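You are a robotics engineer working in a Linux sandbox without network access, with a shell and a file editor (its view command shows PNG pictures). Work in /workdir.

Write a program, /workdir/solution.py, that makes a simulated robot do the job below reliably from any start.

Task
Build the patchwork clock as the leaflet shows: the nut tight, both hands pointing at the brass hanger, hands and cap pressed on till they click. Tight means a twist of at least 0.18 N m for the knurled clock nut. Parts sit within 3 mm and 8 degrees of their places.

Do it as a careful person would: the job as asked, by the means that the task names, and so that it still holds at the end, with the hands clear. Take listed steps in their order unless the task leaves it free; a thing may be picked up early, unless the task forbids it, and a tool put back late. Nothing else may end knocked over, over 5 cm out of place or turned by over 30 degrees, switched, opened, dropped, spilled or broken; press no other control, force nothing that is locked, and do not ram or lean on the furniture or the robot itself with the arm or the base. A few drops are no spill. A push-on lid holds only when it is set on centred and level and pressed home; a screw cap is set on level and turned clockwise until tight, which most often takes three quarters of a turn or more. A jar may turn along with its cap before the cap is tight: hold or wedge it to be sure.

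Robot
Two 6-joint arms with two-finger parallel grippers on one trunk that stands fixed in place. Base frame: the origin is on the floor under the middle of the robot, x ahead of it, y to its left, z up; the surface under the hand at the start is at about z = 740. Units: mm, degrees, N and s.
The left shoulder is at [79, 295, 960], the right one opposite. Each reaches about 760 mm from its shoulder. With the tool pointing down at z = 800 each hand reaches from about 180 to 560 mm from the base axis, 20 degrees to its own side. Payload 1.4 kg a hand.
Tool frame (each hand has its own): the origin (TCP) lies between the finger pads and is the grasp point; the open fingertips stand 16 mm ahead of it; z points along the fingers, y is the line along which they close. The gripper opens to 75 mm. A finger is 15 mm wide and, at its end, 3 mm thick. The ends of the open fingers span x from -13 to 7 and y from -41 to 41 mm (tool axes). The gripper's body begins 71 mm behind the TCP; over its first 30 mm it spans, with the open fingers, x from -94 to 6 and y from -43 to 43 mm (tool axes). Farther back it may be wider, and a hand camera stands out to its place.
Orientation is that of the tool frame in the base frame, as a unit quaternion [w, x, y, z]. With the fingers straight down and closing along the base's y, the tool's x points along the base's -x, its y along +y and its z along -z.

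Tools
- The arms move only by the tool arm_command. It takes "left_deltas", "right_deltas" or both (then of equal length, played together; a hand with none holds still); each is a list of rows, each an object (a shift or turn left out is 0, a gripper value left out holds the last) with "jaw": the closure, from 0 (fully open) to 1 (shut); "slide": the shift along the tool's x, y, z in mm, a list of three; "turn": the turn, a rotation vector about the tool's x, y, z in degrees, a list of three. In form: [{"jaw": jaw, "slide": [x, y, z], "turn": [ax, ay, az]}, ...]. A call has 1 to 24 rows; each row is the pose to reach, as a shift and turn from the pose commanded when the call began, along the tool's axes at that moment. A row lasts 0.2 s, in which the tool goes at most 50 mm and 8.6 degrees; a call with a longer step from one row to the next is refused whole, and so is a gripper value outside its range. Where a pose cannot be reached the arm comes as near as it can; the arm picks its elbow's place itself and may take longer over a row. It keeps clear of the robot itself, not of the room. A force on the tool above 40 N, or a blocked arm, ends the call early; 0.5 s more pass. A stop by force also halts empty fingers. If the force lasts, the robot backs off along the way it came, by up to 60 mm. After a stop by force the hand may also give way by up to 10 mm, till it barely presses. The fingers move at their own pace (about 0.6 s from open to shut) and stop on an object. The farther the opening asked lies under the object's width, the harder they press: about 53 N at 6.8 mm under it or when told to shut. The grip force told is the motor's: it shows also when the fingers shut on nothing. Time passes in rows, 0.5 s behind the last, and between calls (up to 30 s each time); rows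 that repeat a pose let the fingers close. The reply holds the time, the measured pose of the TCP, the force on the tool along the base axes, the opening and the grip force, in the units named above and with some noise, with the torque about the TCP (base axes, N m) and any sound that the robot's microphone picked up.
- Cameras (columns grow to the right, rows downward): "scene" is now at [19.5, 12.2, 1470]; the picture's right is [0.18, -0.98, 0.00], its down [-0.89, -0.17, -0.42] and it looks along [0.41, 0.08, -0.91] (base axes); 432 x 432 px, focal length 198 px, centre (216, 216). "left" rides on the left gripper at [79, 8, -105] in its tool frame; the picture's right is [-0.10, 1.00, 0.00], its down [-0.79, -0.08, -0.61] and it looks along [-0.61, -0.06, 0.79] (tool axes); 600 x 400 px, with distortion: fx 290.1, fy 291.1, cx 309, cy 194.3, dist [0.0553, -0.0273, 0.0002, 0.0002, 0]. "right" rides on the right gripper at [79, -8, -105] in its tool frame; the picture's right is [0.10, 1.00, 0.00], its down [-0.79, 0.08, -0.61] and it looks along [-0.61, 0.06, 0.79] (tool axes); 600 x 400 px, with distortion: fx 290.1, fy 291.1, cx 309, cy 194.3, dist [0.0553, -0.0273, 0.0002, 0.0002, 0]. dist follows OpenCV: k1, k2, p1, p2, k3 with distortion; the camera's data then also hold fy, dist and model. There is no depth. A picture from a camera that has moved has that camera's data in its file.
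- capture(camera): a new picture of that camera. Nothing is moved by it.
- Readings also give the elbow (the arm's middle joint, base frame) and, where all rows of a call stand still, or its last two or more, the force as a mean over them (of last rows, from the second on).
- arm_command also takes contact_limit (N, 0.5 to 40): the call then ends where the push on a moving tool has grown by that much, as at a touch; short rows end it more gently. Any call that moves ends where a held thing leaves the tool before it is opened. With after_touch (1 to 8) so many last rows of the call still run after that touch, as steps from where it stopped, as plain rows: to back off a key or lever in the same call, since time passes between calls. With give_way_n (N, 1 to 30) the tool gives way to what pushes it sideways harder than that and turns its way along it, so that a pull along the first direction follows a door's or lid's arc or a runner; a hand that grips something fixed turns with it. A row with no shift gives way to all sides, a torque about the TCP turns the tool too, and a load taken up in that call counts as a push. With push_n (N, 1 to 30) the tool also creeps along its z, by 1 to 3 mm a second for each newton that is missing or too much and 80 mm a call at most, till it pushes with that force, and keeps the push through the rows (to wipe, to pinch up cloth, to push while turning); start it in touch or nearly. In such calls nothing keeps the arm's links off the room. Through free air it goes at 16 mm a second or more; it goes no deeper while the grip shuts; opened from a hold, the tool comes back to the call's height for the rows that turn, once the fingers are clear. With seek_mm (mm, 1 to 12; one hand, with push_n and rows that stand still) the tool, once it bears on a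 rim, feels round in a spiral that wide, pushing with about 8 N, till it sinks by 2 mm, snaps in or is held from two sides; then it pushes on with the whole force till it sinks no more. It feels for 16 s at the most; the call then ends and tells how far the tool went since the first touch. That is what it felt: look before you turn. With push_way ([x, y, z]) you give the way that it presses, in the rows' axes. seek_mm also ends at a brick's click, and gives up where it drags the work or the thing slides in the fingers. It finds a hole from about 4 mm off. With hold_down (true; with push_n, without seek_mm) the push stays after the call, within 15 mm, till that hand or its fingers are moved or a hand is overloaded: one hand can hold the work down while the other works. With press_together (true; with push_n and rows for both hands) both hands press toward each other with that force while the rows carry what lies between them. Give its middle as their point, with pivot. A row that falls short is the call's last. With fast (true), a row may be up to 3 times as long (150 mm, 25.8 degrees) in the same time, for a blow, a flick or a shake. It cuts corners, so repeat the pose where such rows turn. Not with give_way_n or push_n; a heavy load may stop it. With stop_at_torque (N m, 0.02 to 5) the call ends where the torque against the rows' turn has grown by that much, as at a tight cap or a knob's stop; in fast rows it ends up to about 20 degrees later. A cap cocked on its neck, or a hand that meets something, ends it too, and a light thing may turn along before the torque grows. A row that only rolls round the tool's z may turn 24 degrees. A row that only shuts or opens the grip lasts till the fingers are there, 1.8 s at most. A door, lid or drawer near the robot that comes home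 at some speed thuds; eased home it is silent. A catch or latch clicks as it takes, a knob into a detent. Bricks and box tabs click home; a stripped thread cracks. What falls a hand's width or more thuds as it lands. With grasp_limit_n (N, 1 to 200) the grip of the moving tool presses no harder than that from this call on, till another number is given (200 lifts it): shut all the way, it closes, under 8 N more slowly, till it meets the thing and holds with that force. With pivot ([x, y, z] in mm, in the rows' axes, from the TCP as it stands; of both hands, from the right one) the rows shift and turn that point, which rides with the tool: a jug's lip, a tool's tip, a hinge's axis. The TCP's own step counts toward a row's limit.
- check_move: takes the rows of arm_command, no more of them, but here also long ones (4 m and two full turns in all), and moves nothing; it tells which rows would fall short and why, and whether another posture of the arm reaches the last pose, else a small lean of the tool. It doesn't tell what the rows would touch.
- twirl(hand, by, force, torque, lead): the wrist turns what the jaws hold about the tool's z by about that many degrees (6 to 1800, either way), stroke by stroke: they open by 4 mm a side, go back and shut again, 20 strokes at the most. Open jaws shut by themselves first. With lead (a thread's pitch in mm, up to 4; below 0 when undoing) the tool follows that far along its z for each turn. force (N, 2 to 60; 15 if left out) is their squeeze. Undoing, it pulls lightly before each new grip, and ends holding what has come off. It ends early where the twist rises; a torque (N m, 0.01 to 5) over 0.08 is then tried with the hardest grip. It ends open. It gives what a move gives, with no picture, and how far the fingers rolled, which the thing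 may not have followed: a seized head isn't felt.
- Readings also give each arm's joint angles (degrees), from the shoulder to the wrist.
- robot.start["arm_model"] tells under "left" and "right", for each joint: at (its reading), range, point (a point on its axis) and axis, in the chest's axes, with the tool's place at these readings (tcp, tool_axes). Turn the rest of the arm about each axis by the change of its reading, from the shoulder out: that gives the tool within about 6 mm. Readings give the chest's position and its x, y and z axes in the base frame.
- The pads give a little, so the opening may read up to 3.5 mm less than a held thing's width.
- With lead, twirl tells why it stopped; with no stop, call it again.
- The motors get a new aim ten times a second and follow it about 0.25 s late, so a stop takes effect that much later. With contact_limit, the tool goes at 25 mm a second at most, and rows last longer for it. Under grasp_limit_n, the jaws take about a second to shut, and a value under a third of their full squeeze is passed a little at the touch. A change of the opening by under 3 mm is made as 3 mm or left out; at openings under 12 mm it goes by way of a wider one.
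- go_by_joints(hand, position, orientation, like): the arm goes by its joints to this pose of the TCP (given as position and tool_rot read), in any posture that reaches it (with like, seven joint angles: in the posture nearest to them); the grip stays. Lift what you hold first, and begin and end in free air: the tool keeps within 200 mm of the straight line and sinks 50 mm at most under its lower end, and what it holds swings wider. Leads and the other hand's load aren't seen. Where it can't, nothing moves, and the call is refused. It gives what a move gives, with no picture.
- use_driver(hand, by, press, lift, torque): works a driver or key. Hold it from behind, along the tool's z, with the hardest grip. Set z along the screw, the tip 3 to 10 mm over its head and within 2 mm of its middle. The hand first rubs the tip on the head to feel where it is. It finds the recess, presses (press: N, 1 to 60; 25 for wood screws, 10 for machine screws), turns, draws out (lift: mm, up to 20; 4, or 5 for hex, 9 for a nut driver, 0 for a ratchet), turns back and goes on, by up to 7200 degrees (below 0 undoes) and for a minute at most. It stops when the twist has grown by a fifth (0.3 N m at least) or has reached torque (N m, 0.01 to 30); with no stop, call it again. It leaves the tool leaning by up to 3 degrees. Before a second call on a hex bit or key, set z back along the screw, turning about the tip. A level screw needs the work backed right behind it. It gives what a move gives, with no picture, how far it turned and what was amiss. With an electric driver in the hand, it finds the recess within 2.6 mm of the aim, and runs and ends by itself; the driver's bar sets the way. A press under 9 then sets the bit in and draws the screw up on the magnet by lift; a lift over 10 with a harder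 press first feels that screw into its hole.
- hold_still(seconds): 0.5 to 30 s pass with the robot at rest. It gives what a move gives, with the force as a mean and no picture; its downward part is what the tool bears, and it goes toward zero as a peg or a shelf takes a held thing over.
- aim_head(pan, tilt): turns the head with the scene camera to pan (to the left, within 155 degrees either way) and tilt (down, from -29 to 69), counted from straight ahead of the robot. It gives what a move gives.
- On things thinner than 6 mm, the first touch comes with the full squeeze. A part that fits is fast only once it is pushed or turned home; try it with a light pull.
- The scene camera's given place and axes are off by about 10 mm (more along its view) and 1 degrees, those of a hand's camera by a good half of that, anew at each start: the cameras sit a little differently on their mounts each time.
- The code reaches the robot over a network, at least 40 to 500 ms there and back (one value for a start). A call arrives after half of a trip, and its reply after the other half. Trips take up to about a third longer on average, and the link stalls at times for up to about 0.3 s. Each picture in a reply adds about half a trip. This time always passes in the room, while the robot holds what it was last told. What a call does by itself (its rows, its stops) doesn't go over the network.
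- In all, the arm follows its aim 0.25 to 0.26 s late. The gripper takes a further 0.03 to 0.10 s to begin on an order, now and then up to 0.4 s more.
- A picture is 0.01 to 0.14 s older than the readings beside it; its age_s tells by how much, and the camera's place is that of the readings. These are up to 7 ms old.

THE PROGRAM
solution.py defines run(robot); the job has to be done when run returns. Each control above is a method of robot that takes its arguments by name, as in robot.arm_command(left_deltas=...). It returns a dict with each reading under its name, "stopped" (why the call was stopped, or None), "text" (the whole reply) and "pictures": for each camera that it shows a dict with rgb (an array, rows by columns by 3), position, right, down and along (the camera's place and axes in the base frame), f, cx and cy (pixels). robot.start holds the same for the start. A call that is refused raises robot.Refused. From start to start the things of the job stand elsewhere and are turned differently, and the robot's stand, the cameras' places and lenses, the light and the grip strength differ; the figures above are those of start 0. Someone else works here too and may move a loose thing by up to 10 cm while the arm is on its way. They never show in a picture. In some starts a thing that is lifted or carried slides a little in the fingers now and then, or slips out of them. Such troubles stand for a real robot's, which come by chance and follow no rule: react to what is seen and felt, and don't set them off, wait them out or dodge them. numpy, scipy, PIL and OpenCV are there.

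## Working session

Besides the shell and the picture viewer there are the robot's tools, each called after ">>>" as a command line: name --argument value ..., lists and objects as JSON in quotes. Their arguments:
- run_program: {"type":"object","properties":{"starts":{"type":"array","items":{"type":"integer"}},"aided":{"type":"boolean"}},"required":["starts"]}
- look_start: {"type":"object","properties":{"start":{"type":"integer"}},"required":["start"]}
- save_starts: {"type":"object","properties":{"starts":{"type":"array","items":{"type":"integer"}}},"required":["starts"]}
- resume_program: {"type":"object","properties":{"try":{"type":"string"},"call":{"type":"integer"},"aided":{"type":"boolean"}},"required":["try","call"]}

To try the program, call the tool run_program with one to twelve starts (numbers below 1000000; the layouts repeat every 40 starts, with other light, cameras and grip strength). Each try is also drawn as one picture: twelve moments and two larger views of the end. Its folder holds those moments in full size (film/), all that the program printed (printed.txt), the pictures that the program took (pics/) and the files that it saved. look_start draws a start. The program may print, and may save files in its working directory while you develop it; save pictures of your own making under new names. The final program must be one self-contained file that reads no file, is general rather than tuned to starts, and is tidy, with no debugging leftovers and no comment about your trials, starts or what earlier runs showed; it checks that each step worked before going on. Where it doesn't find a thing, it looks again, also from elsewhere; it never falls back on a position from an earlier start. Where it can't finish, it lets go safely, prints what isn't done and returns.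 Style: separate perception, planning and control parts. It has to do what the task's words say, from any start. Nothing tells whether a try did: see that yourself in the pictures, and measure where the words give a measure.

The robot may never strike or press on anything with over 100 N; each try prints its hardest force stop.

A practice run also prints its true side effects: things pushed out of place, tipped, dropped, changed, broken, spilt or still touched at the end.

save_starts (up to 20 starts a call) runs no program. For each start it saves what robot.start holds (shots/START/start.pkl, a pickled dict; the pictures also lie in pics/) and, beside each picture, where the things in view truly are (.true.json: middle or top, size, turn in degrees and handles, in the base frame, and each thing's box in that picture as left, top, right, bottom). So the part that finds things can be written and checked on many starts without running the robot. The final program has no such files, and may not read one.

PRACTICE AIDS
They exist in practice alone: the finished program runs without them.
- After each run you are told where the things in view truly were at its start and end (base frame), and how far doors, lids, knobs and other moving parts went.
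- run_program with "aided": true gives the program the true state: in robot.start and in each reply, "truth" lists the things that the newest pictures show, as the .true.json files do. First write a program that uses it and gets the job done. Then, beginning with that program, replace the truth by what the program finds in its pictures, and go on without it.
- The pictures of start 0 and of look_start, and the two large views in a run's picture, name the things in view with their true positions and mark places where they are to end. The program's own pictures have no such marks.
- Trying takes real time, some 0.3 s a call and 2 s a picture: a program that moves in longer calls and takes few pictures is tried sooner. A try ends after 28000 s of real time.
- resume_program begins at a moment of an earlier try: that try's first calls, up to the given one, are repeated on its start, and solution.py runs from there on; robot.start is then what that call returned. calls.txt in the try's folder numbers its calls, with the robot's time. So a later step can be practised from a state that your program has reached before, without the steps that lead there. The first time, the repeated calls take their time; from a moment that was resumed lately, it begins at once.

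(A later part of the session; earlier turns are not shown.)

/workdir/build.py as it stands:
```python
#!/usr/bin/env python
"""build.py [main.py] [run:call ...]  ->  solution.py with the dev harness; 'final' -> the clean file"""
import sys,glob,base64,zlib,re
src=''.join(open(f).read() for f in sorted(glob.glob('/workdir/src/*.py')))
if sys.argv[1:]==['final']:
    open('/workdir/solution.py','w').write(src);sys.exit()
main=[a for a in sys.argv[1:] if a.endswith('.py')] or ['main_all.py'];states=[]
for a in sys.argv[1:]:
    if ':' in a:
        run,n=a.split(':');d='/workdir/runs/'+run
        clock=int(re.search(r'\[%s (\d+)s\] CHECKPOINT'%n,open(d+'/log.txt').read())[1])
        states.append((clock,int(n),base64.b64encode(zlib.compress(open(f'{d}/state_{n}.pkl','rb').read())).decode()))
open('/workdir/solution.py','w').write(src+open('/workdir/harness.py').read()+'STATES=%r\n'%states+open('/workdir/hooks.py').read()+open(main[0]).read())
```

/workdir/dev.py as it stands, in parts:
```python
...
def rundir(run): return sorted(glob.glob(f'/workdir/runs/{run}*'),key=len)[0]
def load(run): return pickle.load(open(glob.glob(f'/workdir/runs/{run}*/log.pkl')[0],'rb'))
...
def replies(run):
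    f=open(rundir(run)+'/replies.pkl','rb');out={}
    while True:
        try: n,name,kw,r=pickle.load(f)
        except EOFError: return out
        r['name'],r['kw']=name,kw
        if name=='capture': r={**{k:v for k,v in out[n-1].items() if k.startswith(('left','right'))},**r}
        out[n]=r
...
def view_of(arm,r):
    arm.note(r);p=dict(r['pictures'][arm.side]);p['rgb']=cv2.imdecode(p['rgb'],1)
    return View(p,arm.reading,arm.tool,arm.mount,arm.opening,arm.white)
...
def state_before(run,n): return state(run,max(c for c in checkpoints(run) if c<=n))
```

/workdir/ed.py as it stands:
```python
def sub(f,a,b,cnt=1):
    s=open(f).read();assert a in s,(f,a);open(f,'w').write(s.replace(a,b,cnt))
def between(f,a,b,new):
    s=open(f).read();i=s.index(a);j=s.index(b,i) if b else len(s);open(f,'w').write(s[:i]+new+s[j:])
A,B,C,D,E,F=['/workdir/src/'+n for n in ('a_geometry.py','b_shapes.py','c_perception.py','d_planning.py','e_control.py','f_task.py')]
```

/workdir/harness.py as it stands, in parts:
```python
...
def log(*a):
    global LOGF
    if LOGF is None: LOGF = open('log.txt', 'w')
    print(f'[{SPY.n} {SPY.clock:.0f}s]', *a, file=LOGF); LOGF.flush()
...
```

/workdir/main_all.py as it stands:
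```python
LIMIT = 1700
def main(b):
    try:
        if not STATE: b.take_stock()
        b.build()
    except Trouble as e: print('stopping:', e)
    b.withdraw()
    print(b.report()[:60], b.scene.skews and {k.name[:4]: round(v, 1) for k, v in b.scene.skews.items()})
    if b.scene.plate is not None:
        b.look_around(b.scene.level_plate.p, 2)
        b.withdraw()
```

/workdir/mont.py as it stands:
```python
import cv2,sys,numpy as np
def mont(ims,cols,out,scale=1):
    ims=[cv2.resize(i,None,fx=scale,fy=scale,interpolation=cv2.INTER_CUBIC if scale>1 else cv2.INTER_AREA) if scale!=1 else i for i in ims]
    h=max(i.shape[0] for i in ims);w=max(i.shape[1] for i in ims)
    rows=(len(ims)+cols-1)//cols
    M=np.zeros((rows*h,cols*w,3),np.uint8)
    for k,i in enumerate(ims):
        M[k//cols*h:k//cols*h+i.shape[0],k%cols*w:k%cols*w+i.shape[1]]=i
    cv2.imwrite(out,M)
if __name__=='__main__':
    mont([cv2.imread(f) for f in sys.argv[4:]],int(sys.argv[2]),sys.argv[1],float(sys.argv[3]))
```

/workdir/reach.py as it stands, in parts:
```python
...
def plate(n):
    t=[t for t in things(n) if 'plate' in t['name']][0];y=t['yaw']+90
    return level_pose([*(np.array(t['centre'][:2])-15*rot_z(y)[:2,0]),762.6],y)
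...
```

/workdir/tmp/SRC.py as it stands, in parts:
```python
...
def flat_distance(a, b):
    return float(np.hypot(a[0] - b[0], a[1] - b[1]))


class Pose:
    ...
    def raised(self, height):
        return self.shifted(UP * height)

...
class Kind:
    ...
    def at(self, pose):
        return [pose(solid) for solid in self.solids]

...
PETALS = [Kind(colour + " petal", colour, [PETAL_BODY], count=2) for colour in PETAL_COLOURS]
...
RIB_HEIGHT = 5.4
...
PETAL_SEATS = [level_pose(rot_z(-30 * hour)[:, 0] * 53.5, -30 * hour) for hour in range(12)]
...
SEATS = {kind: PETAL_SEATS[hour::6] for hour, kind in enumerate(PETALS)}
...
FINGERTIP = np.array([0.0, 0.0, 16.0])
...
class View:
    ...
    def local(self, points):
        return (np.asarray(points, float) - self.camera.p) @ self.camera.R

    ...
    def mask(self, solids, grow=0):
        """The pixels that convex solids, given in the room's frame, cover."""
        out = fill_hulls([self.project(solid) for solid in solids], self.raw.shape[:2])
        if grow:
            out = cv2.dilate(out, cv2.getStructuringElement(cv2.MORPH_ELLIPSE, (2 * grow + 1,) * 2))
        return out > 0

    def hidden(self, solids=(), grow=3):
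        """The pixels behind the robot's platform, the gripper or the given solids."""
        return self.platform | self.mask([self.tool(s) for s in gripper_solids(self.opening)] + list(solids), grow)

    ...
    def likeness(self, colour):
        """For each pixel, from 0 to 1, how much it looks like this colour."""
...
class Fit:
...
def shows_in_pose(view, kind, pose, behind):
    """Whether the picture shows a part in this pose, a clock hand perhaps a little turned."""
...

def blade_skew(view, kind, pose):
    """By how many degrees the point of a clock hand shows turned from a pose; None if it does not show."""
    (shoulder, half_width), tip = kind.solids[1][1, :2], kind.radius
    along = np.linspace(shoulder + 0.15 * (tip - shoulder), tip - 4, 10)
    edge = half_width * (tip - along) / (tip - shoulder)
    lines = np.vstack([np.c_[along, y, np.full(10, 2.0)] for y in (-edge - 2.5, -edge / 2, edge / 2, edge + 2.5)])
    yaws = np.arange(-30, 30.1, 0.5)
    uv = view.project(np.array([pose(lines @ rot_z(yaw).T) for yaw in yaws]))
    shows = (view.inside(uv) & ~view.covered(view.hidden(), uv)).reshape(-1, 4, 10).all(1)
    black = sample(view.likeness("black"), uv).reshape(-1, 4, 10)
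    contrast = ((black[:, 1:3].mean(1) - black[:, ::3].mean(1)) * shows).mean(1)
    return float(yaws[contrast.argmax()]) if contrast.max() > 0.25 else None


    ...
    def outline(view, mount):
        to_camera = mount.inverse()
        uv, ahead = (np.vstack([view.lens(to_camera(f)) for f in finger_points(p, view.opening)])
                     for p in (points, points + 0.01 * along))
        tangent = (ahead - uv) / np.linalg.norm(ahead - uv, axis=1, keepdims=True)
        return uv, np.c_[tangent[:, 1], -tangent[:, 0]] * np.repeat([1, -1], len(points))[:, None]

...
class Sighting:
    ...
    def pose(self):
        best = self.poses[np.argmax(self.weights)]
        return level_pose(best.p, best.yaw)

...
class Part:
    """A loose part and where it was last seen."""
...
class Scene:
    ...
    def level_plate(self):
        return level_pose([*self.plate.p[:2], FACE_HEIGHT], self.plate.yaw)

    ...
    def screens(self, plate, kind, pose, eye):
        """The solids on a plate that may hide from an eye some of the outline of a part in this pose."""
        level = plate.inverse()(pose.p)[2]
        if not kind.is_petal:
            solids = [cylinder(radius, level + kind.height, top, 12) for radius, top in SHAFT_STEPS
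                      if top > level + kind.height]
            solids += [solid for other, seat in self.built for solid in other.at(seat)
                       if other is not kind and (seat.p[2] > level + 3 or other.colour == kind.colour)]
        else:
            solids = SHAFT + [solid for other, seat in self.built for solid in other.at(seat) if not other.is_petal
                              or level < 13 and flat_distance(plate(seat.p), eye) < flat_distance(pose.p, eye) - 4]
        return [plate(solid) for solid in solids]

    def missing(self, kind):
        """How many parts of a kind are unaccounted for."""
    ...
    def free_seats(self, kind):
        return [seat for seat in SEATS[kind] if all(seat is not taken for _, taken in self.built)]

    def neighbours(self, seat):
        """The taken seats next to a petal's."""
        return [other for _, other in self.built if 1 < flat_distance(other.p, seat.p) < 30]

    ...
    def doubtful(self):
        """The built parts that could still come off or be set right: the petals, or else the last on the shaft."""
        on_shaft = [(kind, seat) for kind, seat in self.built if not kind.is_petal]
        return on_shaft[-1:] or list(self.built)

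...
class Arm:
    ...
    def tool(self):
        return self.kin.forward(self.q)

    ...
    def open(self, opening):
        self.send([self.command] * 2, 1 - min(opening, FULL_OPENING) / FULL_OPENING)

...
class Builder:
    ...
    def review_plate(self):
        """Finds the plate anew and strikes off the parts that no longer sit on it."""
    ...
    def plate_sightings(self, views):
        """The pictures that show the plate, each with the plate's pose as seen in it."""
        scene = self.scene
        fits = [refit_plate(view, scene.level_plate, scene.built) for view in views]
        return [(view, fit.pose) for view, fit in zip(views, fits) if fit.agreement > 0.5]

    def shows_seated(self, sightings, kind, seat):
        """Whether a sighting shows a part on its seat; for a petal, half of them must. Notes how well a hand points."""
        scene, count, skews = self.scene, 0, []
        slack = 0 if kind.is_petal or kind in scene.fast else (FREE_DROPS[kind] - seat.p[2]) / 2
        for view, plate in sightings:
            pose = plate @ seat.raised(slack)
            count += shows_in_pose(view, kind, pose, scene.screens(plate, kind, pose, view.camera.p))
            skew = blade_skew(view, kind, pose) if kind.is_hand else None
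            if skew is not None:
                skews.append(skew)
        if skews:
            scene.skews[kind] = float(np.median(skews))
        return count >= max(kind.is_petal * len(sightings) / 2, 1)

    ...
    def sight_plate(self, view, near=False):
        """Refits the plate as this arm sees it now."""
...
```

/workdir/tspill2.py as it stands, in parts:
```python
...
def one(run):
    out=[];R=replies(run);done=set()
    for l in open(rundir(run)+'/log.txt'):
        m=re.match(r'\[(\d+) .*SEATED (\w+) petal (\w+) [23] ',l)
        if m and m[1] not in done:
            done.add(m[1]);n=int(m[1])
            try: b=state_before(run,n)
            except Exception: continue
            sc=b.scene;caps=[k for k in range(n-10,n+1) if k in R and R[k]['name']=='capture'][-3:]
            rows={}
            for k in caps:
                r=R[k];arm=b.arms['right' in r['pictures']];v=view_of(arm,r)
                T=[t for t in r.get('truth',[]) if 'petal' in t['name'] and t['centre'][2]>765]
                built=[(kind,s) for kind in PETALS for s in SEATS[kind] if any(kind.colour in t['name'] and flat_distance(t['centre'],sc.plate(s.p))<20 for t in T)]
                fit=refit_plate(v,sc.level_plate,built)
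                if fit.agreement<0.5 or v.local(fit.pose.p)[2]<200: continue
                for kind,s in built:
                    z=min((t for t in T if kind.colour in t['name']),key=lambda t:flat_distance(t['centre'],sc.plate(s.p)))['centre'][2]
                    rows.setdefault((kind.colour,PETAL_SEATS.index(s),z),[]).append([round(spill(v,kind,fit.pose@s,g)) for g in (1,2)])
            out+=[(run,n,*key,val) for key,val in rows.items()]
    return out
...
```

```bash
cd /workdir && python - <<'EOF'
import pickle,numpy as np
R=pickle.load(open('tmp/spill2.pkl','rb'))
S=[r for r in R if r[4]<=771.5]
print(len(S))
for g in (0,1):
    bad=[r for r in S if sum(v[g]>35 for v in r[5])>len(r[5])/2]
    print(g,len(bad),bad[:12])
from collections import Counter
print(Counter((r[0],r[2],r[3]) for r in S for v in r[5] if v[0]>35))
EOF
```

```text
1137
0 14 [('051_start26', 550, 'red', 6, 770.0, [[1, 1], [59, 59], [77, 26]]), ('051_start26', 558, 'red', 6, 770.0, [[1, 1], [46, 46], [70, 24]]), ('051_start26', 566, 'red', 6, 770.0, [[1, 1], [68, 68], [87, 26]]), ('051_start26', 574, 'red', 6, 770.0, [[53, 53], [75, 22], [34, 34]]), ('051_start26', 582, 'red', 6, 770.0, [[69, 69], [56, 15], [26, 26]]), ('051_start26', 631, 'red', 6, 770.0, [[59, 59], [82, 26], [25, 25]]), ('051_start26', 702, 'red', 6, 770.0, [[72, 72], [62, 24], [30, 30]]), ('052_start26', 551, 'red', 6, 770.0, [[78, 78], [107, 48], [46, 46]]), ('052_start26', 640, 'red', 6, 770.0, [[1, 1], [81, 81], [109, 44]]), ('052_start26', 859, 'red', 6, 770.0, [[56, 56], [89, 24], [46, 46]]), ('052_start26', 913, 'red', 6, 770.0, [[54, 54], [73, 22], [44, 44]]), ('052_start26', 1031, 'red', 6, 770.0, [[77, 77], [99, 39], [55, 55]])]
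1 7 [('052_start26', 551, 'red', 6, 770.0, [[78, 78], [107, 48], [46, 46]]), ('052_start26', 640, 'red', 6, 770.0, [[1, 1], [81, 81], [109, 44]]), ('052_start26', 859, 'red', 6, 770.0, [[56, 56], [89, 24], [46, 46]]), ('052_start26', 913, 'red', 6, 770.0, [[54, 54], [73, 22], [44, 44]]), ('052_start26', 1031, 'red', 6, 770.0, [[77, 77], [99, 39], [55, 55]]), ('052_start26', 1126, 'red', 6, 770.0, [[1, 1], [81, 81], [92, 39]]), ('053_start26', 550, 'red', 6, 770.0, [[2, 2], [63, 63], [89, 39]])]
Counter({('052_start26', 'red', 6): 18, ('051_start26', 'red', 6): 17, ('051_start26', 'yellow', 1): 8, ('052_start26', 'yellow', 1): 7, ('050_start26', 'yellow', 1): 3, ('053_start26', 'red', 6): 2, ('053_start26', 'yellow', 1): 2, ('042_start51', 'yellow', 1): 2, ('041_start10', 'yellow', 1): 2, ('041_start12', 'yellow', 1): 2, ('041_start12', 'yellow', 7): 2, ('046_start90', 'yellow', 1): 1, ('046_start93', 'yellow', 1): 1, ('046_start95', 'yellow', 1): 1, ('046_start99', 'yellow', 1): 1, ('042_start44', 'yellow', 1): 1, ('042_start45', 'yellow', 1): 1, ('042_start46', 'yellow', 1): 1, ('042_start46', 'yellow', 7): 1, ('041_start10', 'yellow', 7): 1, ('041_start13', 'yellow', 1): 1, ('041_start13', 'yellow', 7): 1, ('041_start15', 'yellow', 1): 1, ('041_start15', 'yellow', 7): 1, ('041_start19', 'yellow', 1): 1, ('041_start9', 'yellow', 1): 1})
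```

```bash
cd /workdir && python - <<'EOF'
from ed import *
sub(C,'''def blade_skew(view, kind, pose):''','''def overspill(view, kind, pose):
    """How many square millimetres of a part's colour show just outside its outline."""
    scale = view.fx / view.local(pose.p)[2]
    inner, outer = (view.mask(kind.at(pose), max(int(margin * scale + 0.5), 1)) for margin in (1.5, 8))
    return float((view.likeness(kind.colour) > 0.5)[outer & ~inner & ~view.hidden()].sum() / scale ** 2)


def blade_skew(view, kind, pose):''')
sub(F,'''            count += shows_in_pose(view, kind, pose, scene.screens(plate, kind, pose, view.camera.p))
''','''            stands_proud = len(scene.neighbours(seat)) == 2 and overspill(view, kind, pose) > 35
            count += not stands_proud and shows_in_pose(view, kind, pose, scene.screens(plate, kind, pose, view.camera.p))
''')
sub(D,'''        """The built parts that could still come off or be set right: the petals, or else the last on the shaft."""
        on_shaft = [(kind, seat) for kind, seat in self.built if not kind.is_petal]
        return on_shaft[-1:] or list(self.built)''','''        """The built parts that could still come off or be set right: the last on the shaft, or the petals, last first."""
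        on_shaft = [(kind, seat) for kind, seat in self.built if not kind.is_petal]
        return on_shaft[-1:] or self.built[::-1]''')
EOF
python lint.py | grep -v "unused local"; awk 'length>124' src/*.py
cat > t53.py <<'EOF'
from dev import *
for run,n in (('053_start26',619),('052_start26',1116),('050_start26',657),('050_start26',694)):
    R=replies(run);b=state_before(run,n);r=R[n];arm=b.arms['right' in r['pictures']];v=view_of(arm,r);sc=b.scene;pink=PETALS[-1]
    s=min(SEATS[pink],key=lambda s:flat_distance(sc.plate(s.p),v.tool(FINGERTIP)));b.hold=None
    b.sight_plate(v);print(run,n,len(sc.neighbours(s)),b.shows_seated([(v,sc.plate)],pink,s))
for run,n in (('050_start26',705),('050_start26',725),('052_start26',1126),('046_start99',None)):
    R=replies(run)
    if n is None: n=[int(l[1:].split()[0]) for l in open(rundir(run)+'/log.txt') if 'plan medallion' in l][0]
    b=state_before(run,n);sc=b.scene;b.hold=None
    sc.built=[(k,s) for k in PETALS for s in SEATS[k]]
    caps=[k for k in range(n-12,n+1) if R[k]['name']=='capture'][-3:]
    views=[view_of(b.arms['right' in R[k]['pictures']],R[k]) for k in caps]
    b.look_around=lambda *a:views
    b.review_plate();print(run,n,len(sc.built),[k.name for k in PETALS if sc.free_seats(k)])
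EOF
python t53.py; diff <(cat src_048/*.py) <(cat src/*.py) | grep -c '^[<>]'
```

```text
unused: []
unknown attrs: []
053_start26 619 2 False
052_start26 1116 2 True
050_start26 657 2 True
050_start26 694 2 True
050_start26 705 12 []
050_start26 725 12 []
052_start26 1126 10 ['purple petal', 'pink petal']
046_start99 597 12 []
165
```

```bash
cd /workdir && python - <<'EOF'
from ed import *
sub(D,'''        return [plate(solid) for solid in solids]

    def missing''','''        strays = [solid for part in self.loose if not part.on_table for solid in part.kind.at(part.pose)]
        return [plate(solid) for solid in solids] + strays

    def missing''')
EOF
cat > t54.py <<'EOF'
from dev import *
pink=PETALS[-1]
for run,n in (('052_start26',597),('052_start26',551),('052_start26',640),('052_start26',786),('051_start26',582),('051_start26',574),('053_start26',613),('052_start26',1126)):
  for known in (0,1):
    R=replies(run)
    b=state_before(run,n);sc=b.scene;b.hold=None
    sc.built=[(k,s) for k in PETALS[:-1] for s in SEATS[k]];sc.loose=[Part(pink,sc.level_plate@PETAL_SEATS[5].raised(RIB_HEIGHT))]*known
    caps=[k for k in range(n-12,n+1) if R[k]['name']=='capture'][-3:]
    views=[view_of(b.arms['right' in R[k]['pictures']],R[k]) for k in caps]
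    b.look_around=lambda *a:views
    S=b.plate_sightings(views)
    print(run,n,known,[[int(b.shows_seated([s],k,seat)) for s in S] for k,seat in ((PETALS[4],PETAL_SEATS[4]),(PETALS[0],PETAL_SEATS[6]))])
EOF
python t54.py
```

```text
052_start26 597 0 [[0, 0, 1], [1, 1, 1]]
052_start26 597 1 [[1, 1, 1], [1, 1, 1]]
052_start26 551 0 [[1, 0, 1], [1, 1, 1]]
052_start26 551 1 [[1, 1, 1], [1, 1, 1]]
052_start26 640 0 [[1, 1, 1], [1, 1, 1]]
052_start26 640 1 [[1, 1, 1], [1, 1, 1]]
052_start26 786 0 [[1, 1, 1], [1, 1, 1]]
052_start26 786 1 [[1, 1, 1], [1, 1, 1]]
051_start26 582 0 [[0, 0, 1], [1, 1, 1]]
051_start26 582 1 [[1, 1, 1], [1, 1, 1]]
051_start26 574 0 [[1, 0, 1], [1, 1, 1]]
051_start26 574 1 [[1, 1, 1], [1, 1, 1]]
053_start26 613 0 [[1, 0, 1], [1, 1, 1]]
053_start26 613 1 [[1, 1, 1], [1, 1, 1]]
052_start26 1126 0 [[1, 1, 0], [1, 1, 1]]
052_start26 1126 1 [[1, 1, 1], [1, 1, 1]]
```

```bash
cd /workdir && ./build.py final && cp -r src src_054 && python -c "import solution; print('ok')" && grep -c "" solution.py && grep -n "truth\|pickle\|open(" solution.py | head; df -h /workdir | tail -1
```

```text
ok
2913
2014:    def open(self, opening):
2450:        hold.arm.open(hold.width + gap)
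2675:        arm.open(32)
2701:        arm.open(opening)
2746:            arm.open(40)
2842:                    arm.open(arm.opening + 6)
/dev/vda        252G   24G   59G  29% /
```

>>> run_program --starts '[32,33,34,35,36,37,38,39,66,69,100,101]' --aided false

```text
start 32: the program ran to its end; ended at 2129 s after 1038 calls; force stops 0; side effects: none; picture: runs/054_start32/film.png
truly, at the start (base frame, mm): clock back plate middle [442.0, 38.0, 777.0], turned -91.0 degrees; red fabric petal middle [581.0, -227.0, 746.0], turned -155.0 degrees; yellow fabric petal middle [522.0, -101.0, 746.0], turned 76.0 degrees; green fabric petal middle [569.0, -469.0, 746.0], turned -104.0 degrees; blue fabric petal middle [294.0, 232.0, 746.0], turned 159.0 degrees; purple fabric petal middle [520.0, 333.0, 746.0], turned 95.0 degrees; pink fabric petal middle [407.0, -185.0, 746.0], turned -98.0 degrees; red fabric petal middle [251.0, 88.0, 746.0], turned -11.0 degrees; yellow fabric petal middle [271.0, -39.0, 746.0], turned 68.0 degrees; green fabric petal middle [498.0, 226.0, 746.0], turned -63.0 degrees; blue fabric petal middle [384.0, -256.0, 746.0], turned 52.0 degrees; purple fabric petal middle [293.0, -125.0, 746.0], turned 150.0 degrees; pink fabric petal middle [432.0, 384.0, 746.0], turned 84.0 degrees; centre medallion middle [594.0, 229.0, 744.0], turned -105.0 degrees; knurled clock nut middle [584.0, 386.0, 744.0], turned 87.0 degrees; short hour hand middle [246.0, -353.0, 743.0], turned -153.0 degrees
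truly, at the end (base frame, mm): clock back plate middle [392.0, 73.0, 777.0], turned -91.0 degrees; red fabric petal middle [323.0, 74.0, 770.0], turned 89.0 degrees; yellow fabric petal middle [422.0, 46.0, 770.0], turned -121.0 degrees; green fabric petal middle [403.0, 27.0, 770.0], turned -151.0 degrees; blue fabric petal middle [376.0, 20.0, 770.0], turned 179.0 degrees; purple fabric petal middle [404.0, 119.0, 770.0], turned -32.0 degrees; pink fabric petal middle [330.0, 47.0, 770.0], turned 119.0 degrees; red fabric petal middle [430.0, 72.0, 770.0], turned -91.0 degrees; yellow fabric petal middle [331.0, 101.0, 770.0], turned 59.0 degrees; green fabric petal middle [351.0, 120.0, 770.0], turned 29.0 degrees; blue fabric petal middle [378.0, 127.0, 770.0], turned -1.0 degrees; purple fabric petal middle [350.0, 27.0, 770.0], turned 149.0 degrees; pink fabric petal middle [423.0, 99.0, 770.0], turned -61.0 degrees; centre medallion middle [377.0, 73.0, 780.0], turned -136.0 degrees; knurled clock nut middle [377.0, 73.0, 788.0], turned 2.0 degrees; short hour hand middle [398.0, 73.0, 797.0], turned -90.0 degrees
the yellow petal has moved; trying again
the clock is built

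start 33: the program ran to its end; ended at 2008 s after 954 calls; force stops 0; side effects: none; picture: runs/054_start33/film.png
truly, at the start (base frame, mm): clock back plate middle [409.0, 3.0, 777.0], turned 3.0 degrees; red fabric petal middle [352.0, -293.0, 746.0], turned -178.0 degrees; yellow fabric petal middle [543.0, 422.0, 746.0], turned -100.0 degrees; green fabric petal middle [373.0, -167.0, 746.0], turned -28.0 degrees; blue fabric petal middle [330.0, 394.0, 746.0], turned -175.0 degrees; purple fabric petal middle [572.0, 192.0, 746.0], turned 72.0 degrees; pink fabric petal middle [555.0, -196.0, 746.0], turned -55.0 degrees; red fabric petal middle [281.0, 202.0, 746.0], turned -43.0 degrees; yellow fabric petal middle [501.0, -474.0, 746.0], turned -30.0 degrees; green fabric petal middle [439.0, 218.0, 746.0], turned -128.0 degrees; blue fabric petal middle [557.0, -348.0, 746.0], turned 144.0 degrees; purple fabric petal middle [270.0, 117.0, 746.0], turned -169.0 degrees; pink fabric petal middle [428.0, 324.0, 746.0], turned 76.0 degrees; centre medallion middle [304.0, 297.0, 744.0], turned 44.0 degrees; knurled clock nut middle [397.0, 476.0, 744.0], turned 125.0 degrees; short hour hand middle [357.0, -375.0, 743.0], turned 68.0 degrees
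truly, at the end (base frame, mm): clock back plate middle [361.0, -28.0, 777.0], turned 13.0 degrees; red fabric petal middle [376.0, -95.0, 770.0], turned -166.0 degrees; yellow fabric petal middle [349.0, -94.0, 770.0], turned 163.0 degrees; green fabric petal middle [403.0, -6.0, 770.0], turned -48.0 degrees; blue fabric petal middle [312.0, -55.0, 770.0], turned 103.0 degrees; purple fabric petal middle [415.0, -59.0, 770.0], turned -108.0 degrees; pink fabric petal middle [400.0, -82.0, 770.0], turned -137.0 degrees; red fabric petal middle [352.0, 10.0, 770.0], turned 13.0 degrees; yellow fabric petal middle [380.0, 8.0, 770.0], turned -18.0 degrees; green fabric petal middle [325.0, -79.0, 770.0], turned 133.0 degrees; blue fabric petal middle [416.0, -31.0, 770.0], turned -78.0 degrees; purple fabric petal middle [313.0, -27.0, 770.0], turned 72.0 degrees; pink fabric petal middle [328.0, -4.0, 770.0], turned 43.0 degrees; centre medallion middle [364.0, -43.0, 780.0], turned 4.0 degrees; knurled clock nut middle [364.0, -43.0, 788.0], turned 12.0 degrees; short hour hand middle [359.0, -23.0, 797.0], turned 14.0 degrees
the clock is built

start 34: the program ran to its end; ended at 2894 s after 1430 calls; force stops 0; side effects: none; picture: runs/054_start34/film.png
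truly, at the start (base frame, mm): clock back plate middle [460.0, 140.0, 777.0], turned -91.0 degrees; red fabric petal middle [609.0, 58.0, 746.0], turned 6.0 degrees; yellow fabric petal middle [294.0, 357.0, 746.0], turned -93.0 degrees; green fabric petal middle [245.0, 73.0, 746.0], turned 178.0 degrees; blue fabric petal middle [549.0, 398.0, 746.0], turned -145.0 degrees; purple fabric petal middle [285.0, -53.0, 746.0], turned 176.0 degrees; pink fabric petal middle [428.0, -164.0, 746.0], turned 99.0 degrees; red fabric petal middle [326.0, 443.0, 746.0], turned 52.0 degrees; yellow fabric petal middle [504.0, -58.0, 746.0], turned -66.0 degrees; green fabric petal middle [280.0, 188.0, 746.0], turned -58.0 degrees; blue fabric petal middle [634.0, -313.0, 746.0], turned -138.0 degrees; purple fabric petal middle [427.0, -35.0, 746.0], turned 170.0 degrees; pink fabric petal middle [460.0, 393.0, 746.0], turned 89.0 degrees; centre medallion middle [534.0, 601.0, 744.0], turned -11.0 degrees; knurled clock nut middle [529.0, 277.0, 744.0], turned -162.0 degrees; short hour hand middle [296.0, -229.0, 743.0], turned -171.0 degrees
truly, at the end (base frame, mm): clock back plate middle [426.0, 157.0, 777.0], turned -87.0 degrees; red fabric petal middle [358.0, 153.0, 770.0], turned 94.0 degrees; yellow fabric petal middle [459.0, 132.0, 770.0], turned -117.0 degrees; green fabric petal middle [441.0, 111.0, 770.0], turned -147.0 degrees; blue fabric petal middle [414.0, 103.0, 770.0], turned -177.0 degrees; purple fabric petal middle [435.0, 204.0, 770.0], turned -27.0 degrees; pink fabric petal middle [367.0, 127.0, 770.0], turned 123.0 degrees; red fabric petal middle [465.0, 159.0, 770.0], turned -87.0 degrees; yellow fabric petal middle [364.0, 180.0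, 770.0], turned 63.0 degrees; green fabric petal middle [382.0, 201.0, 770.0], turned 33.0 degrees; blue fabric petal middle [408.0, 210.0, 770.0], turned 3.0 degrees; purple fabric petal middle [387.0, 109.0, 770.0], turned 153.0 degrees; pink fabric petal middle [456.0, 185.0, 770.0], turned -57.0 degrees; centre medallion middle [411.0, 156.0, 780.0], turned -43.0 degrees; knurled clock nut middle [411.0, 156.0, 788.0], turned -150.0 degrees; short hour hand middle [432.0, 158.0, 797.0], turned -86.0 degrees
something is in the way of the left hand; trying again
the yellow petal does not go onto its rib; trying again
the yellow petal does not go onto its rib; trying again
the green petal has moved; trying again
the clock is built

start 35: the program ran to its end; ended at 3377 s after 1376 calls; force stops 0; side effects: none; picture: runs/054_start35/film.png
truly, at the start (base frame, mm): clock back plate middle [502.0, 158.0, 777.0], turned -88.0 degrees; red fabric petal middle [568.0, 19.0, 746.0], turned -97.0 degrees; yellow fabric petal middle [332.0, 443.0, 746.0], turned -78.0 degrees; green fabric petal middle [313.0, -270.0, 746.0], turned 91.0 degrees; blue fabric petal middle [430.0, 564.0, 746.0], turned 156.0 degrees; purple fabric petal middle [331.0, 284.0, 746.0], turned 111.0 degrees; pink fabric petal middle [489.0, -90.0, 746.0], turned 91.0 degrees; red fabric petal middle [468.0, 442.0, 746.0], turned 80.0 degrees; yellow fabric petal middle [498.0, -185.0, 746.0], turned 152.0 degrees; green fabric petal middle [309.0, 181.0, 746.0], turned -31.0 degrees; blue fabric petal middle [599.0, -288.0, 746.0], turned 123.0 degrees; purple fabric petal middle [290.0, -28.0, 746.0], turned 157.0 degrees; pink fabric petal middle [588.0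, 337.0, 746.0], turned 29.0 degrees; centre medallion middle [367.0, 362.0, 744.0], turned -88.0 degrees; knurled clock nut middle [564.0, 494.0, 744.0], turned -82.0 degrees; short hour hand middle [313.0, -123.0, 743.0], turned -138.0 degrees
truly, at the end (base frame, mm): clock back plate middle [447.0, 170.0, 777.0], turned -88.0 degrees; red fabric petal middle [379.0, 167.0, 770.0], turned 93.0 degrees; yellow fabric petal middle [384.0, 194.0, 770.0], turned 62.0 degrees; green fabric petal middle [460.0, 124.0, 770.0], turned -149.0 degrees; blue fabric petal middle [429.0, 223.0, 770.0], turned 2.0 degrees; purple fabric petal middle [407.0, 122.0, 770.0], turned 151.0 degrees; pink fabric petal middle [387.0, 141.0, 770.0], turned 123.0 degrees; red fabric petal middle [485.0, 172.0, 770.0], turned -89.0 degrees; yellow fabric petal middle [479.0, 145.0, 770.0], turned -118.0 degrees; green fabric petal middle [403.0, 214.0, 770.0], turned 31.0 degrees; blue fabric petal middle [434.0, 116.0, 770.0], turned -178.0 degrees; purple fabric petal middle [456.0, 216.0, 770.0], turned -29.0 degrees; pink fabric petal middle [476.0, 198.0, 770.0], turned -59.0 degrees; centre medallion middle [431.0, 170.0, 780.0], turned -115.0 degrees; knurled clock nut middle [432.0, 169.0, 788.0], turned -137.0 degrees; short hour hand middle [452.0, 171.0, 797.0], turned -85.0 degrees
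the yellow petal does not go onto its rib; trying again
the red petal has moved; trying again
the clock is built

start 36: the program ran to its end; ended at 2472 s after 1071 calls; force stops 0; side effects: none; picture: runs/054_start36/film.png
truly, at the start (base frame, mm): clock back plate middle [445.0, 175.0, 777.0], turned -90.0 degrees; red fabric petal middle [597.0, -51.0, 746.0], turned -158.0 degrees; yellow fabric petal middle [482.0, 11.0, 746.0], turned 73.0 degrees; green fabric petal middle [442.0, -352.0, 746.0], turned 158.0 degrees; blue fabric petal middle [513.0, 540.0, 746.0], turned 42.0 degrees; purple fabric petal middle [524.0, 350.0, 746.0], turned -43.0 degrees; pink fabric petal middle [385.0, -16.0, 746.0], turned 172.0 degrees; red fabric petal middle [362.0, 329.0, 746.0], turned 135.0 degrees; yellow fabric petal middle [265.0, 90.0, 746.0], turned 125.0 degrees; green fabric petal middle [612.0, 320.0, 746.0], turned 94.0 degrees; blue fabric petal middle [286.0, -62.0, 746.0], turned 92.0 degrees; purple fabric petal middle [384.0, -143.0, 746.0], turned -105.0 degrees; pink fabric petal middle [289.0, 581.0, 746.0], turned -83.0 degrees; centre medallion middle [417.0, 448.0, 744.0], turned -82.0 degrees; knurled clock nut middle [295.0, 430.0, 744.0], turned 73.0 degrees; short hour hand middle [275.0, -223.0, 743.0], turned -72.0 degrees
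truly, at the end (base frame, mm): clock back plate middle [441.0, 176.0, 777.0], turned -88.0 degrees; red fabric petal middle [479.0, 177.0, 770.0], turned -87.0 degrees; yellow fabric petal middle [473.0, 150.0, 770.0], turned -118.0 degrees; green fabric petal middle [454.0, 130.0, 770.0], turned -147.0 degrees; blue fabric petal middle [424.0, 229.0, 770.0], turned 1.0 degrees; purple fabric petal middle [451.0, 222.0, 770.0], turned -28.0 degrees; pink fabric petal middle [380.0, 147.0, 770.0], turned 122.0 degrees; red fabric petal middle [372.0, 174.0, 770.0], turned 92.0 degrees; yellow fabric petal middle [378.0, 200.0, 770.0], turned 61.0 degrees; green fabric petal middle [397.0, 221.0, 770.0], turned 31.0 degrees; blue fabric petal middle [427.0, 122.0, 770.0], turned -178.0 degrees; purple fabric petal middle [400.0, 128.0, 770.0], turned 151.0 degrees; pink fabric petal middle [471.0, 204.0, 770.0], turned -58.0 degrees; centre medallion middle [425.0, 176.0, 780.0], turned -124.0 degrees; knurled clock nut middle [426.0, 175.0, 788.0], turned -20.0 degrees; short hour hand middle [446.0, 177.0, 797.0], turned -87.0 degrees
the clock is built

start 37: the program ran to its end; ended at 2803 s after 1142 calls; force stops 0; side effects: none; picture: runs/054_start37/film.png
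truly, at the start (base frame, mm): clock back plate middle [481.0, 76.0, 777.0], turned 178.0 degrees; red fabric petal middle [356.0, -91.0, 746.0], turned -168.0 degrees; yellow fabric petal middle [491.0, 299.0, 746.0], turned -176.0 degrees; green fabric petal middle [365.0, -209.0, 746.0], turned 9.0 degrees; purple fabric petal middle [264.0, 9.0, 746.0], turned -156.0 degrees; pink fabric petal middle [471.0, -107.0, 746.0], turned 130.0 degrees; red fabric petal middle [291.0, 249.0, 746.0], turned -18.0 degrees; yellow fabric petal middle [525.0, -210.0, 746.0], turned 56.0 degrees; green fabric petal middle [439.0, 493.0, 746.0], turned 0.0 degrees; blue fabric petal middle [442.0, -422.0, 746.0], turned 179.0 degrees; purple fabric petal middle [608.0, -112.0, 746.0], turned -5.0 degrees; pink fabric petal middle [475.0, 403.0, 746.0], turned 165.0 degrees; centre medallion middle [286.0, 424.0, 744.0], turned -137.0 degrees; knurled clock nut middle [333.0, 345.0, 744.0], turned 90.0 degrees; short hour hand middle [287.0, -228.0, 743.0], turned -8.0 degrees; long minute hand middle [368.0, -420.0, 743.0], turned -155.0 degrees
truly, at the end (base frame, mm): clock back plate middle [411.0, 116.0, 777.0], turned 180.0 degrees; red fabric petal middle [411.0, 77.0, 770.0], turned 178.0 degrees; yellow fabric petal middle [385.0, 84.0, 770.0], turned 149.0 degrees; green fabric petal middle [365.0, 104.0, 770.0], turned 119.0 degrees; blue fabric petal middle [464.0, 130.0, 770.0], turned -90.0 degrees; purple fabric petal middle [365.0, 157.0, 770.0], turned 57.0 degrees; pink fabric petal middle [385.0, 177.0, 770.0], turned 28.0 degrees; red fabric petal middle [412.0, 183.0, 770.0], turned -1.0 degrees; yellow fabric petal middle [438.0, 176.0, 770.0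], turned -31.0 degrees; green fabric petal middle [458.0, 157.0, 770.0], turned -61.0 degrees; blue fabric petal middle [358.0, 131.0, 770.0], turned 89.0 degrees; purple fabric petal middle [457.0, 104.0, 770.0], turned -122.0 degrees; pink fabric petal middle [438.0, 84.0, 770.0], turned -150.0 degrees; centre medallion middle [412.0, 130.0, 780.0], turned 171.0 degrees; knurled clock nut middle [412.0, 131.0, 788.0], turned -10.0 degrees; short hour hand middle [410.0, 110.0, 797.0], turned 176.0 degrees
something is in the way of the left hand; trying again
the purple petal does not seem to sit in its place; trying again
the clock is built

start 38: the program ran to its end; ended at 2709 s after 1324 calls; force stops 0; side effects: none; picture: runs/054_start38/film.png
truly, at the start (base frame, mm): clock back plate middle [543.0, 66.0, 777.0], turned 8.0 degrees; red fabric petal middle [382.0, 70.0, 746.0], turned -162.0 degrees; yellow fabric petal middle [710.0, 194.0, 746.0], turned 153.0 degrees; green fabric petal middle [601.0, -152.0, 746.0], turned -77.0 degrees; blue fabric petal middle [449.0, 369.0, 746.0], turned -138.0 degrees; purple fabric petal middle [364.0, 424.0, 746.0], turned 10.0 degrees; pink fabric petal middle [601.0, -302.0, 746.0], turned -163.0 degrees; yellow fabric petal middle [683.0, -123.0, 746.0], turned -165.0 degrees; green fabric petal middle [382.0, 258.0, 746.0], turned -62.0 degrees; blue fabric petal middle [381.0, -118.0, 746.0], turned -69.0 degrees; purple fabric petal middle [397.0, -200.0, 746.0], turned -126.0 degrees; pink fabric petal middle [517.0, 277.0, 746.0], turned 71.0 degrees; centre medallion middle [543.0, 411.0, 744.0], turned 161.0 degrees; knurled clock nut middle [386.0, 137.0, 744.0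], turned 79.0 degrees; short hour hand middle [325.0, -275.0, 743.0], turned 169.0 degrees; long minute hand middle [558.0, -394.0, 743.0], turned 107.0 degrees
truly, at the end (base frame, mm): clock back plate middle [375.0, -72.0, 777.0], turned 10.0 degrees; red fabric petal middle [387.0, -140.0, 770.0], turned -170.0 degrees; yellow fabric petal middle [359.0, -138.0, 770.0], turned 160.0 degrees; green fabric petal middle [337.0, -121.0, 770.0], turned 130.0 degrees; blue fabric petal middle [325.0, -96.0, 770.0], turned 100.0 degrees; purple fabric petal middle [327.0, -69.0, 770.0], turned 69.0 degrees; pink fabric petal middle [412.0, -128.0, 770.0], turned -140.0 degrees; red fabric petal middle [369.0, -35.0, 770.0], turned 9.0 degrees; yellow fabric petal middle [396.0, -37.0, 770.0], turned -21.0 degrees; green fabric petal middle [418.0, -53.0, 770.0], turned -50.0 degrees; blue fabric petal middle [430.0, -78.0, 770.0], turned -79.0 degrees; purple fabric petal middle [428.0, -105.0, 770.0], turned -110.0 degrees; pink fabric petal middle [344.0, -46.0, 770.0], turned 39.0 degrees; centre medallion middle [378.0, -87.0, 780.0], turned -143.0 degrees; knurled clock nut middle [378.0, -87.0, 788.0], turned 13.0 degrees; long minute hand middle [372.0, -54.0, 805.0], turned 10.0 degrees
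the yellow petal does not go onto its rib; trying again
the clock is built

start 39: the program ran to its end; ended at 1538 s after 690 calls; force stops 0; side effects: none; picture: runs/054_start39/film.png
truly, at the start (base frame, mm): clock back plate middle [548.0, 20.0, 777.0], turned -178.0 degrees; red fabric petal middle [233.0, -298.0, 746.0], turned 6.0 degrees; yellow fabric petal middle [339.0, -13.0, 746.0], turned 136.0 degrees; green fabric petal middle [250.0, -99.0, 746.0], turned 79.0 degrees; blue fabric petal middle [264.0, 252.0, 746.0], turned 118.0 degrees; purple fabric petal middle [409.0, 206.0, 746.0], turned -151.0 degrees; pink fabric petal middle [399.0, -253.0, 746.0], turned -101.0 degrees; red fabric petal middle [294.0, 397.0, 746.0], turned 87.0 degrees; yellow fabric petal middle [343.0, -401.0, 746.0], turned -85.0 degrees; green fabric petal middle [522.0, 436.0, 746.0], turned 173.0 degrees; blue fabric petal middle [393.0, -119.0, 746.0], turned 100.0 degrees; purple fabric petal middle [476.0, -301.0, 746.0], turned -15.0 degrees; pink fabric petal middle [568.0, 200.0, 746.0], turned -25.0 degrees; centre medallion middle [360.0, 309.0, 744.0], turned -2.0 degrees; knurled clock nut middle [298.0, 57.0, 744.0], turned 41.0 degrees; short hour hand middle [315.0, -296.0, 743.0], turned 172.0 degrees
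truly, at the end (base frame, mm): clock back plate middle [400.0, 102.0, 777.0], turned 170.0 degrees; red fabric petal middle [394.0, 64.0, 770.0], turned 170.0 degrees; yellow fabric petal middle [369.0, 76.0, 770.0], turned 140.0 degrees; green fabric petal middle [353.0, 99.0, 770.0], turned 110.0 degrees; blue fabric petal middle [455.0, 107.0, 770.0], turned -100.0 degrees; purple fabric petal middle [444.0, 82.0, 770.0], turned -130.0 degrees; pink fabric petal middle [421.0, 67.0, 770.0], turned -160.0 degrees; red fabric petal middle [413.0, 169.0, 770.0], turned -9.0 degrees; yellow fabric petal middle [438.0, 157.0, 770.0], turned -40.0 degrees; green fabric petal middle [453.0, 135.0, 770.0], turned -70.0 degrees; blue fabric petal middle [350.0, 126.0, 770.0], turned 80.0 degrees; purple fabric petal middle [362.0, 151.0, 770.0], turned 50.0 degrees; pink fabric petal middle [385.0, 167.0, 770.0], turned 21.0 degrees; centre medallion middle [360.0, 309.0, 744.0], turned -2.0 degrees; knurled clock nut middle [298.0, 57.0, 744.0], turned 41.0 degrees; short hour hand middle [315.0, -296.0, 743.0], turned 172.0 degrees
the plate is not where it was; trying again
the plate is not where it was; trying again
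the plate is not where it was; trying again
the plate is not where it was; trying again
the plate is not where it was; trying again
the plate is not where it was; trying again
the plate is not where it was; trying again
the plate is not where it was; trying again
stopping: there is no headway with the medallion
not done: fitting the medallion, fitting the nut, fitting the hour hand, fitting the minute hand, fitting the cap

start 66: the program ran to its end; ended at 2326 s after 1083 calls; force stops 0; side effects: none; picture: runs/054_start66/film.png
truly, at the start (base frame, mm): clock back plate middle [395.0, 25.0, 777.0], turned -90.0 degrees; red fabric petal middle [227.0, 52.0, 746.0], turned -134.0 degrees; yellow fabric petal middle [271.0, 226.0, 746.0], turned 10.0 degrees; green fabric petal middle [461.0, -355.0, 746.0], turned -58.0 degrees; blue fabric petal middle [364.0, 334.0, 746.0], turned -106.0 degrees; purple fabric petal middle [220.0, -75.0, 746.0], turned 83.0 degrees; pink fabric petal middle [388.0, -162.0, 746.0], turned 54.0 degrees; red fabric petal middle [554.0, 103.0, 746.0], turned 123.0 degrees; yellow fabric petal middle [551.0, -111.0, 746.0], turned 7.0 degrees; green fabric petal middle [254.0, 385.0, 746.0], turned -132.0 degrees; blue fabric petal middle [391.0, -481.0, 746.0], turned -12.0 degrees; purple fabric petal middle [214.0, -174.0, 746.0], turned -174.0 degrees; pink fabric petal middle [510.0, 470.0, 746.0], turned -3.0 degrees; centre medallion middle [459.0, 221.0, 744.0], turned 16.0 degrees; knurled clock nut middle [488.0, 348.0, 744.0], turned 93.0 degrees; short hour hand middle [281.0, -284.0, 743.0], turned 143.0 degrees
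truly, at the end (base frame, mm): clock back plate middle [379.0, 37.0, 777.0], turned -92.0 degrees; red fabric petal middle [417.0, 36.0, 770.0], turned -90.0 degrees; yellow fabric petal middle [409.0, 10.0, 770.0], turned -121.0 degrees; green fabric petal middle [338.0, 84.0, 770.0], turned 29.0 degrees; blue fabric petal middle [362.0, -15.0, 770.0], turned 178.0 degrees; purple fabric petal middle [392.0, 83.0, 770.0], turned -30.0 degrees; pink fabric petal middle [317.0, 12.0, 770.0], turned 119.0 degrees; red fabric petal middle [310.0, 39.0, 770.0], turned 88.0 degrees; yellow fabric petal middle [318.0, 65.0, 770.0], turned 59.0 degrees; green fabric petal middle [389.0, -9.0, 770.0], turned -152.0 degrees; blue fabric petal middle [365.0, 91.0, 770.0], turned -1.0 degrees; purple fabric petal middle [336.0, -8.0, 770.0], turned 148.0 degrees; pink fabric petal middle [411.0, 63.0, 770.0], turned -61.0 degrees; centre medallion middle [364.0, 37.0, 780.0], turned 58.0 degrees; knurled clock nut middle [364.0, 37.0, 788.0], turned -85.0 degrees; short hour hand middle [384.0, 37.0, 797.0], turned -91.0 degrees
the red petal is no longer there; trying again
the yellow petal has moved; trying again
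the clock is built

start 69: the program ran to its end; ended at 2508 s after 1106 calls; force stops 0; side effects: none; picture: runs/054_start69/film.png
truly, at the start (base frame, mm): clock back plate middle [395.0, 36.0, 777.0], turned 100.0 degrees; red fabric petal middle [598.0, -270.0, 746.0], turned 135.0 degrees; yellow fabric petal middle [320.0, 424.0, 746.0], turned -17.0 degrees; green fabric petal middle [270.0, -234.0, 746.0], turned -180.0 degrees; blue fabric petal middle [460.0, 406.0, 746.0], turned 64.0 degrees; purple fabric petal middle [210.0, 98.0, 746.0], turned 39.0 degrees; pink fabric petal middle [372.0, -264.0, 746.0], turned -1.0 degrees; red fabric petal middle [268.0, 336.0, 746.0], turned -83.0 degrees; yellow fabric petal middle [484.0, -130.0, 746.0], turned -17.0 degrees; green fabric petal middle [236.0, 413.0, 746.0], turned 95.0 degrees; blue fabric petal middle [432.0, -340.0, 746.0], turned -108.0 degrees; purple fabric petal middle [312.0, -125.0, 746.0], turned 67.0 degrees; pink fabric petal middle [335.0, 237.0, 746.0], turned -66.0 degrees; centre medallion middle [544.0, 230.0, 744.0], turned 113.0 degrees; knurled clock nut middle [445.0, 292.0, 744.0], turned -111.0 degrees; short hour hand middle [201.0, -307.0, 743.0], turned -169.0 degrees
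truly, at the end (base frame, mm): clock back plate middle [364.0, 59.0, 777.0], turned 96.0 degrees; red fabric petal middle [432.0, 67.0, 770.0], turned -84.0 degrees; yellow fabric petal middle [427.0, 39.0, 770.0], turned -114.0 degrees; green fabric petal middle [410.0, 18.0, 770.0], turned -144.0 degrees; blue fabric petal middle [373.0, 114.0, 770.0], turned 5.0 degrees; purple fabric petal middle [400.0, 109.0, 770.0], turned -25.0 degrees; pink fabric petal middle [336.0, 29.0, 770.0], turned 126.0 degrees; red fabric petal middle [326.0, 55.0, 770.0], turned 97.0 degrees; yellow fabric petal middle [330.0, 82.0, 770.0], turned 65.0 degrees; green fabric petal middle [347.0, 104.0, 770.0], turned 35.0 degrees; blue fabric petal middle [384.0, 8.0, 770.0], turned -174.0 degrees; purple fabric petal middle [357.0, 12.0, 770.0], turned 156.0 degrees; pink fabric petal middle [422.0, 92.0, 770.0], turned -55.0 degrees; centre medallion middle [379.0, 61.0, 780.0], turned 164.0 degrees; knurled clock nut middle [379.0, 61.0, 788.0], turned 158.0 degrees; short hour hand middle [359.0, 59.0, 797.0], turned 96.0 degrees
the clock is built

start 100: the program ran to its end; ended at 2425 s after 1196 calls; force stops 0; side effects: none; picture: runs/054_start100/film.png
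truly, at the start (base frame, mm): clock back plate middle [522.0, 161.0, 777.0], turned 85.0 degrees; red fabric petal middle [430.0, -34.0, 746.0], turned 51.0 degrees; yellow fabric petal middle [568.0, 345.0, 746.0], turned 65.0 degrees; green fabric petal middle [328.0, 265.0, 746.0], turned 64.0 degrees; blue fabric petal middle [407.0, 451.0, 746.0], turned 116.0 degrees; purple fabric petal middle [334.0, 623.0, 746.0], turned 107.0 degrees; pink fabric petal middle [542.0, -20.0, 746.0], turned 146.0 degrees; red fabric petal middle [324.0, 391.0, 746.0], turned -18.0 degrees; yellow fabric petal middle [372.0, -124.0, 746.0], turned -34.0 degrees; green fabric petal middle [654.0, 332.0, 746.0], turned -41.0 degrees; blue fabric petal middle [590.0, -127.0, 746.0], turned -112.0 degrees; purple fabric petal middle [354.0, 133.0, 746.0], turned -89.0 degrees; pink fabric petal middle [464.0, 368.0, 746.0], turned 110.0 degrees; centre medallion middle [627.0, 549.0, 744.0], turned -29.0 degrees; short hour hand middle [384.0, -205.0, 743.0], turned -93.0 degrees; long minute hand middle [426.0, -344.0, 743.0], turned -157.0 degrees
truly, at the end (base frame, mm): clock back plate middle [433.0, 213.0, 777.0], turned 71.0 degrees; red fabric petal middle [497.0, 190.0, 770.0], turned -109.0 degrees; yellow fabric petal middle [482.0, 168.0, 770.0], turned -139.0 degrees; green fabric petal middle [437.0, 261.0, 770.0], turned 10.0 degrees; blue fabric petal middle [430.0, 157.0, 770.0], turned 160.0 degrees; purple fabric petal middle [488.0, 243.0, 770.0], turned -49.0 degrees; pink fabric petal middle [395.0, 198.0, 770.0], turned 100.0 degrees; red fabric petal middle [397.0, 226.0, 770.0], turned 70.0 degrees; yellow fabric petal middle [413.0, 249.0,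 770.0], turned 40.0 degrees; green fabric petal middle [457.0, 156.0, 770.0], turned -170.0 degrees; blue fabric petal middle [465.0, 259.0, 770.0], turned -20.0 degrees; purple fabric petal middle [407.0, 173.0, 770.0], turned 129.0 degrees; pink fabric petal middle [500.0, 218.0, 770.0], turned -79.0 degrees; centre medallion middle [447.0, 208.0, 780.0], turned -68.0 degrees; knurled clock nut middle [447.0, 208.0, 788.0], turned 87.0 degrees; short hour hand middle [428.0, 215.0, 797.0], turned 71.0 degrees
the plate is not where it was; trying again
the clock is built

start 101: the program ran to its end; ended at 2422 s after 1121 calls; force stops 0; side effects: none; picture: runs/054_start101/film.png
truly, at the start (base frame, mm): clock back plate middle [472.0, 130.0, 777.0], turned 100.0 degrees; red fabric petal middle [384.0, -171.0, 746.0], turned -53.0 degrees; yellow fabric petal middle [552.0, 395.0, 746.0], turned -24.0 degrees; green fabric petal middle [345.0, -394.0, 746.0], turned -63.0 degrees; blue fabric petal middle [319.0, 366.0, 746.0], turned 164.0 degrees; purple fabric petal middle [277.0, 221.0, 746.0], turned -173.0 degrees; pink fabric petal middle [646.0, -129.0, 746.0], turned -100.0 degrees; red fabric petal middle [606.0, 576.0, 746.0], turned -163.0 degrees; yellow fabric petal middle [501.0, -179.0, 746.0], turned 143.0 degrees; green fabric petal middle [652.0, 211.0, 746.0], turned -152.0 degrees; blue fabric petal middle [488.0, -260.0, 746.0], turned -81.0 degrees; purple fabric petal middle [495.0, -85.0, 746.0], turned -164.0 degrees; pink fabric petal middle [456.0, 317.0, 746.0], turned -163.0 degrees; centre medallion middle [373.0, 532.0, 744.0], turned 118.0 degrees; knurled clock nut middle [522.0, 293.0,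 744.0], turned 8.0 degrees; short hour hand middle [288.0, -190.0, 743.0], turned -179.0 degrees
truly, at the end (base frame, mm): clock back plate middle [412.0, 151.0, 777.0], turned 97.0 degrees; red fabric petal middle [480.0, 159.0, 770.0], turned -83.0 degrees; yellow fabric petal middle [476.0, 131.0, 770.0], turned -114.0 degrees; green fabric petal middle [395.0, 196.0, 770.0], turned 36.0 degrees; blue fabric petal middle [433.0, 100.0, 770.0], turned -174.0 degrees; purple fabric petal middle [406.0, 104.0, 770.0], turned 156.0 degrees; pink fabric petal middle [470.0, 185.0, 770.0], turned -54.0 degrees; red fabric petal middle [374.0, 147.0, 770.0], turned 97.0 degrees; yellow fabric petal middle [378.0, 174.0, 770.0], turned 66.0 degrees; green fabric petal middle [459.0, 110.0, 770.0], turned -143.0 degrees; blue fabric petal middle [421.0, 206.0, 770.0], turned 6.0 degrees; purple fabric petal middle [449.0, 202.0, 770.0], turned -24.0 degrees; pink fabric petal middle [384.0, 121.0, 770.0], turned 127.0 degrees; centre medallion middle [427.0, 153.0, 780.0], turned 65.0 degrees; knurled clock nut middle [427.0, 153.0, 788.0], turned 33.0 degrees; short hour hand middle [407.0, 150.0, 797.0], turned 97.0 degrees
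the clock is built
```

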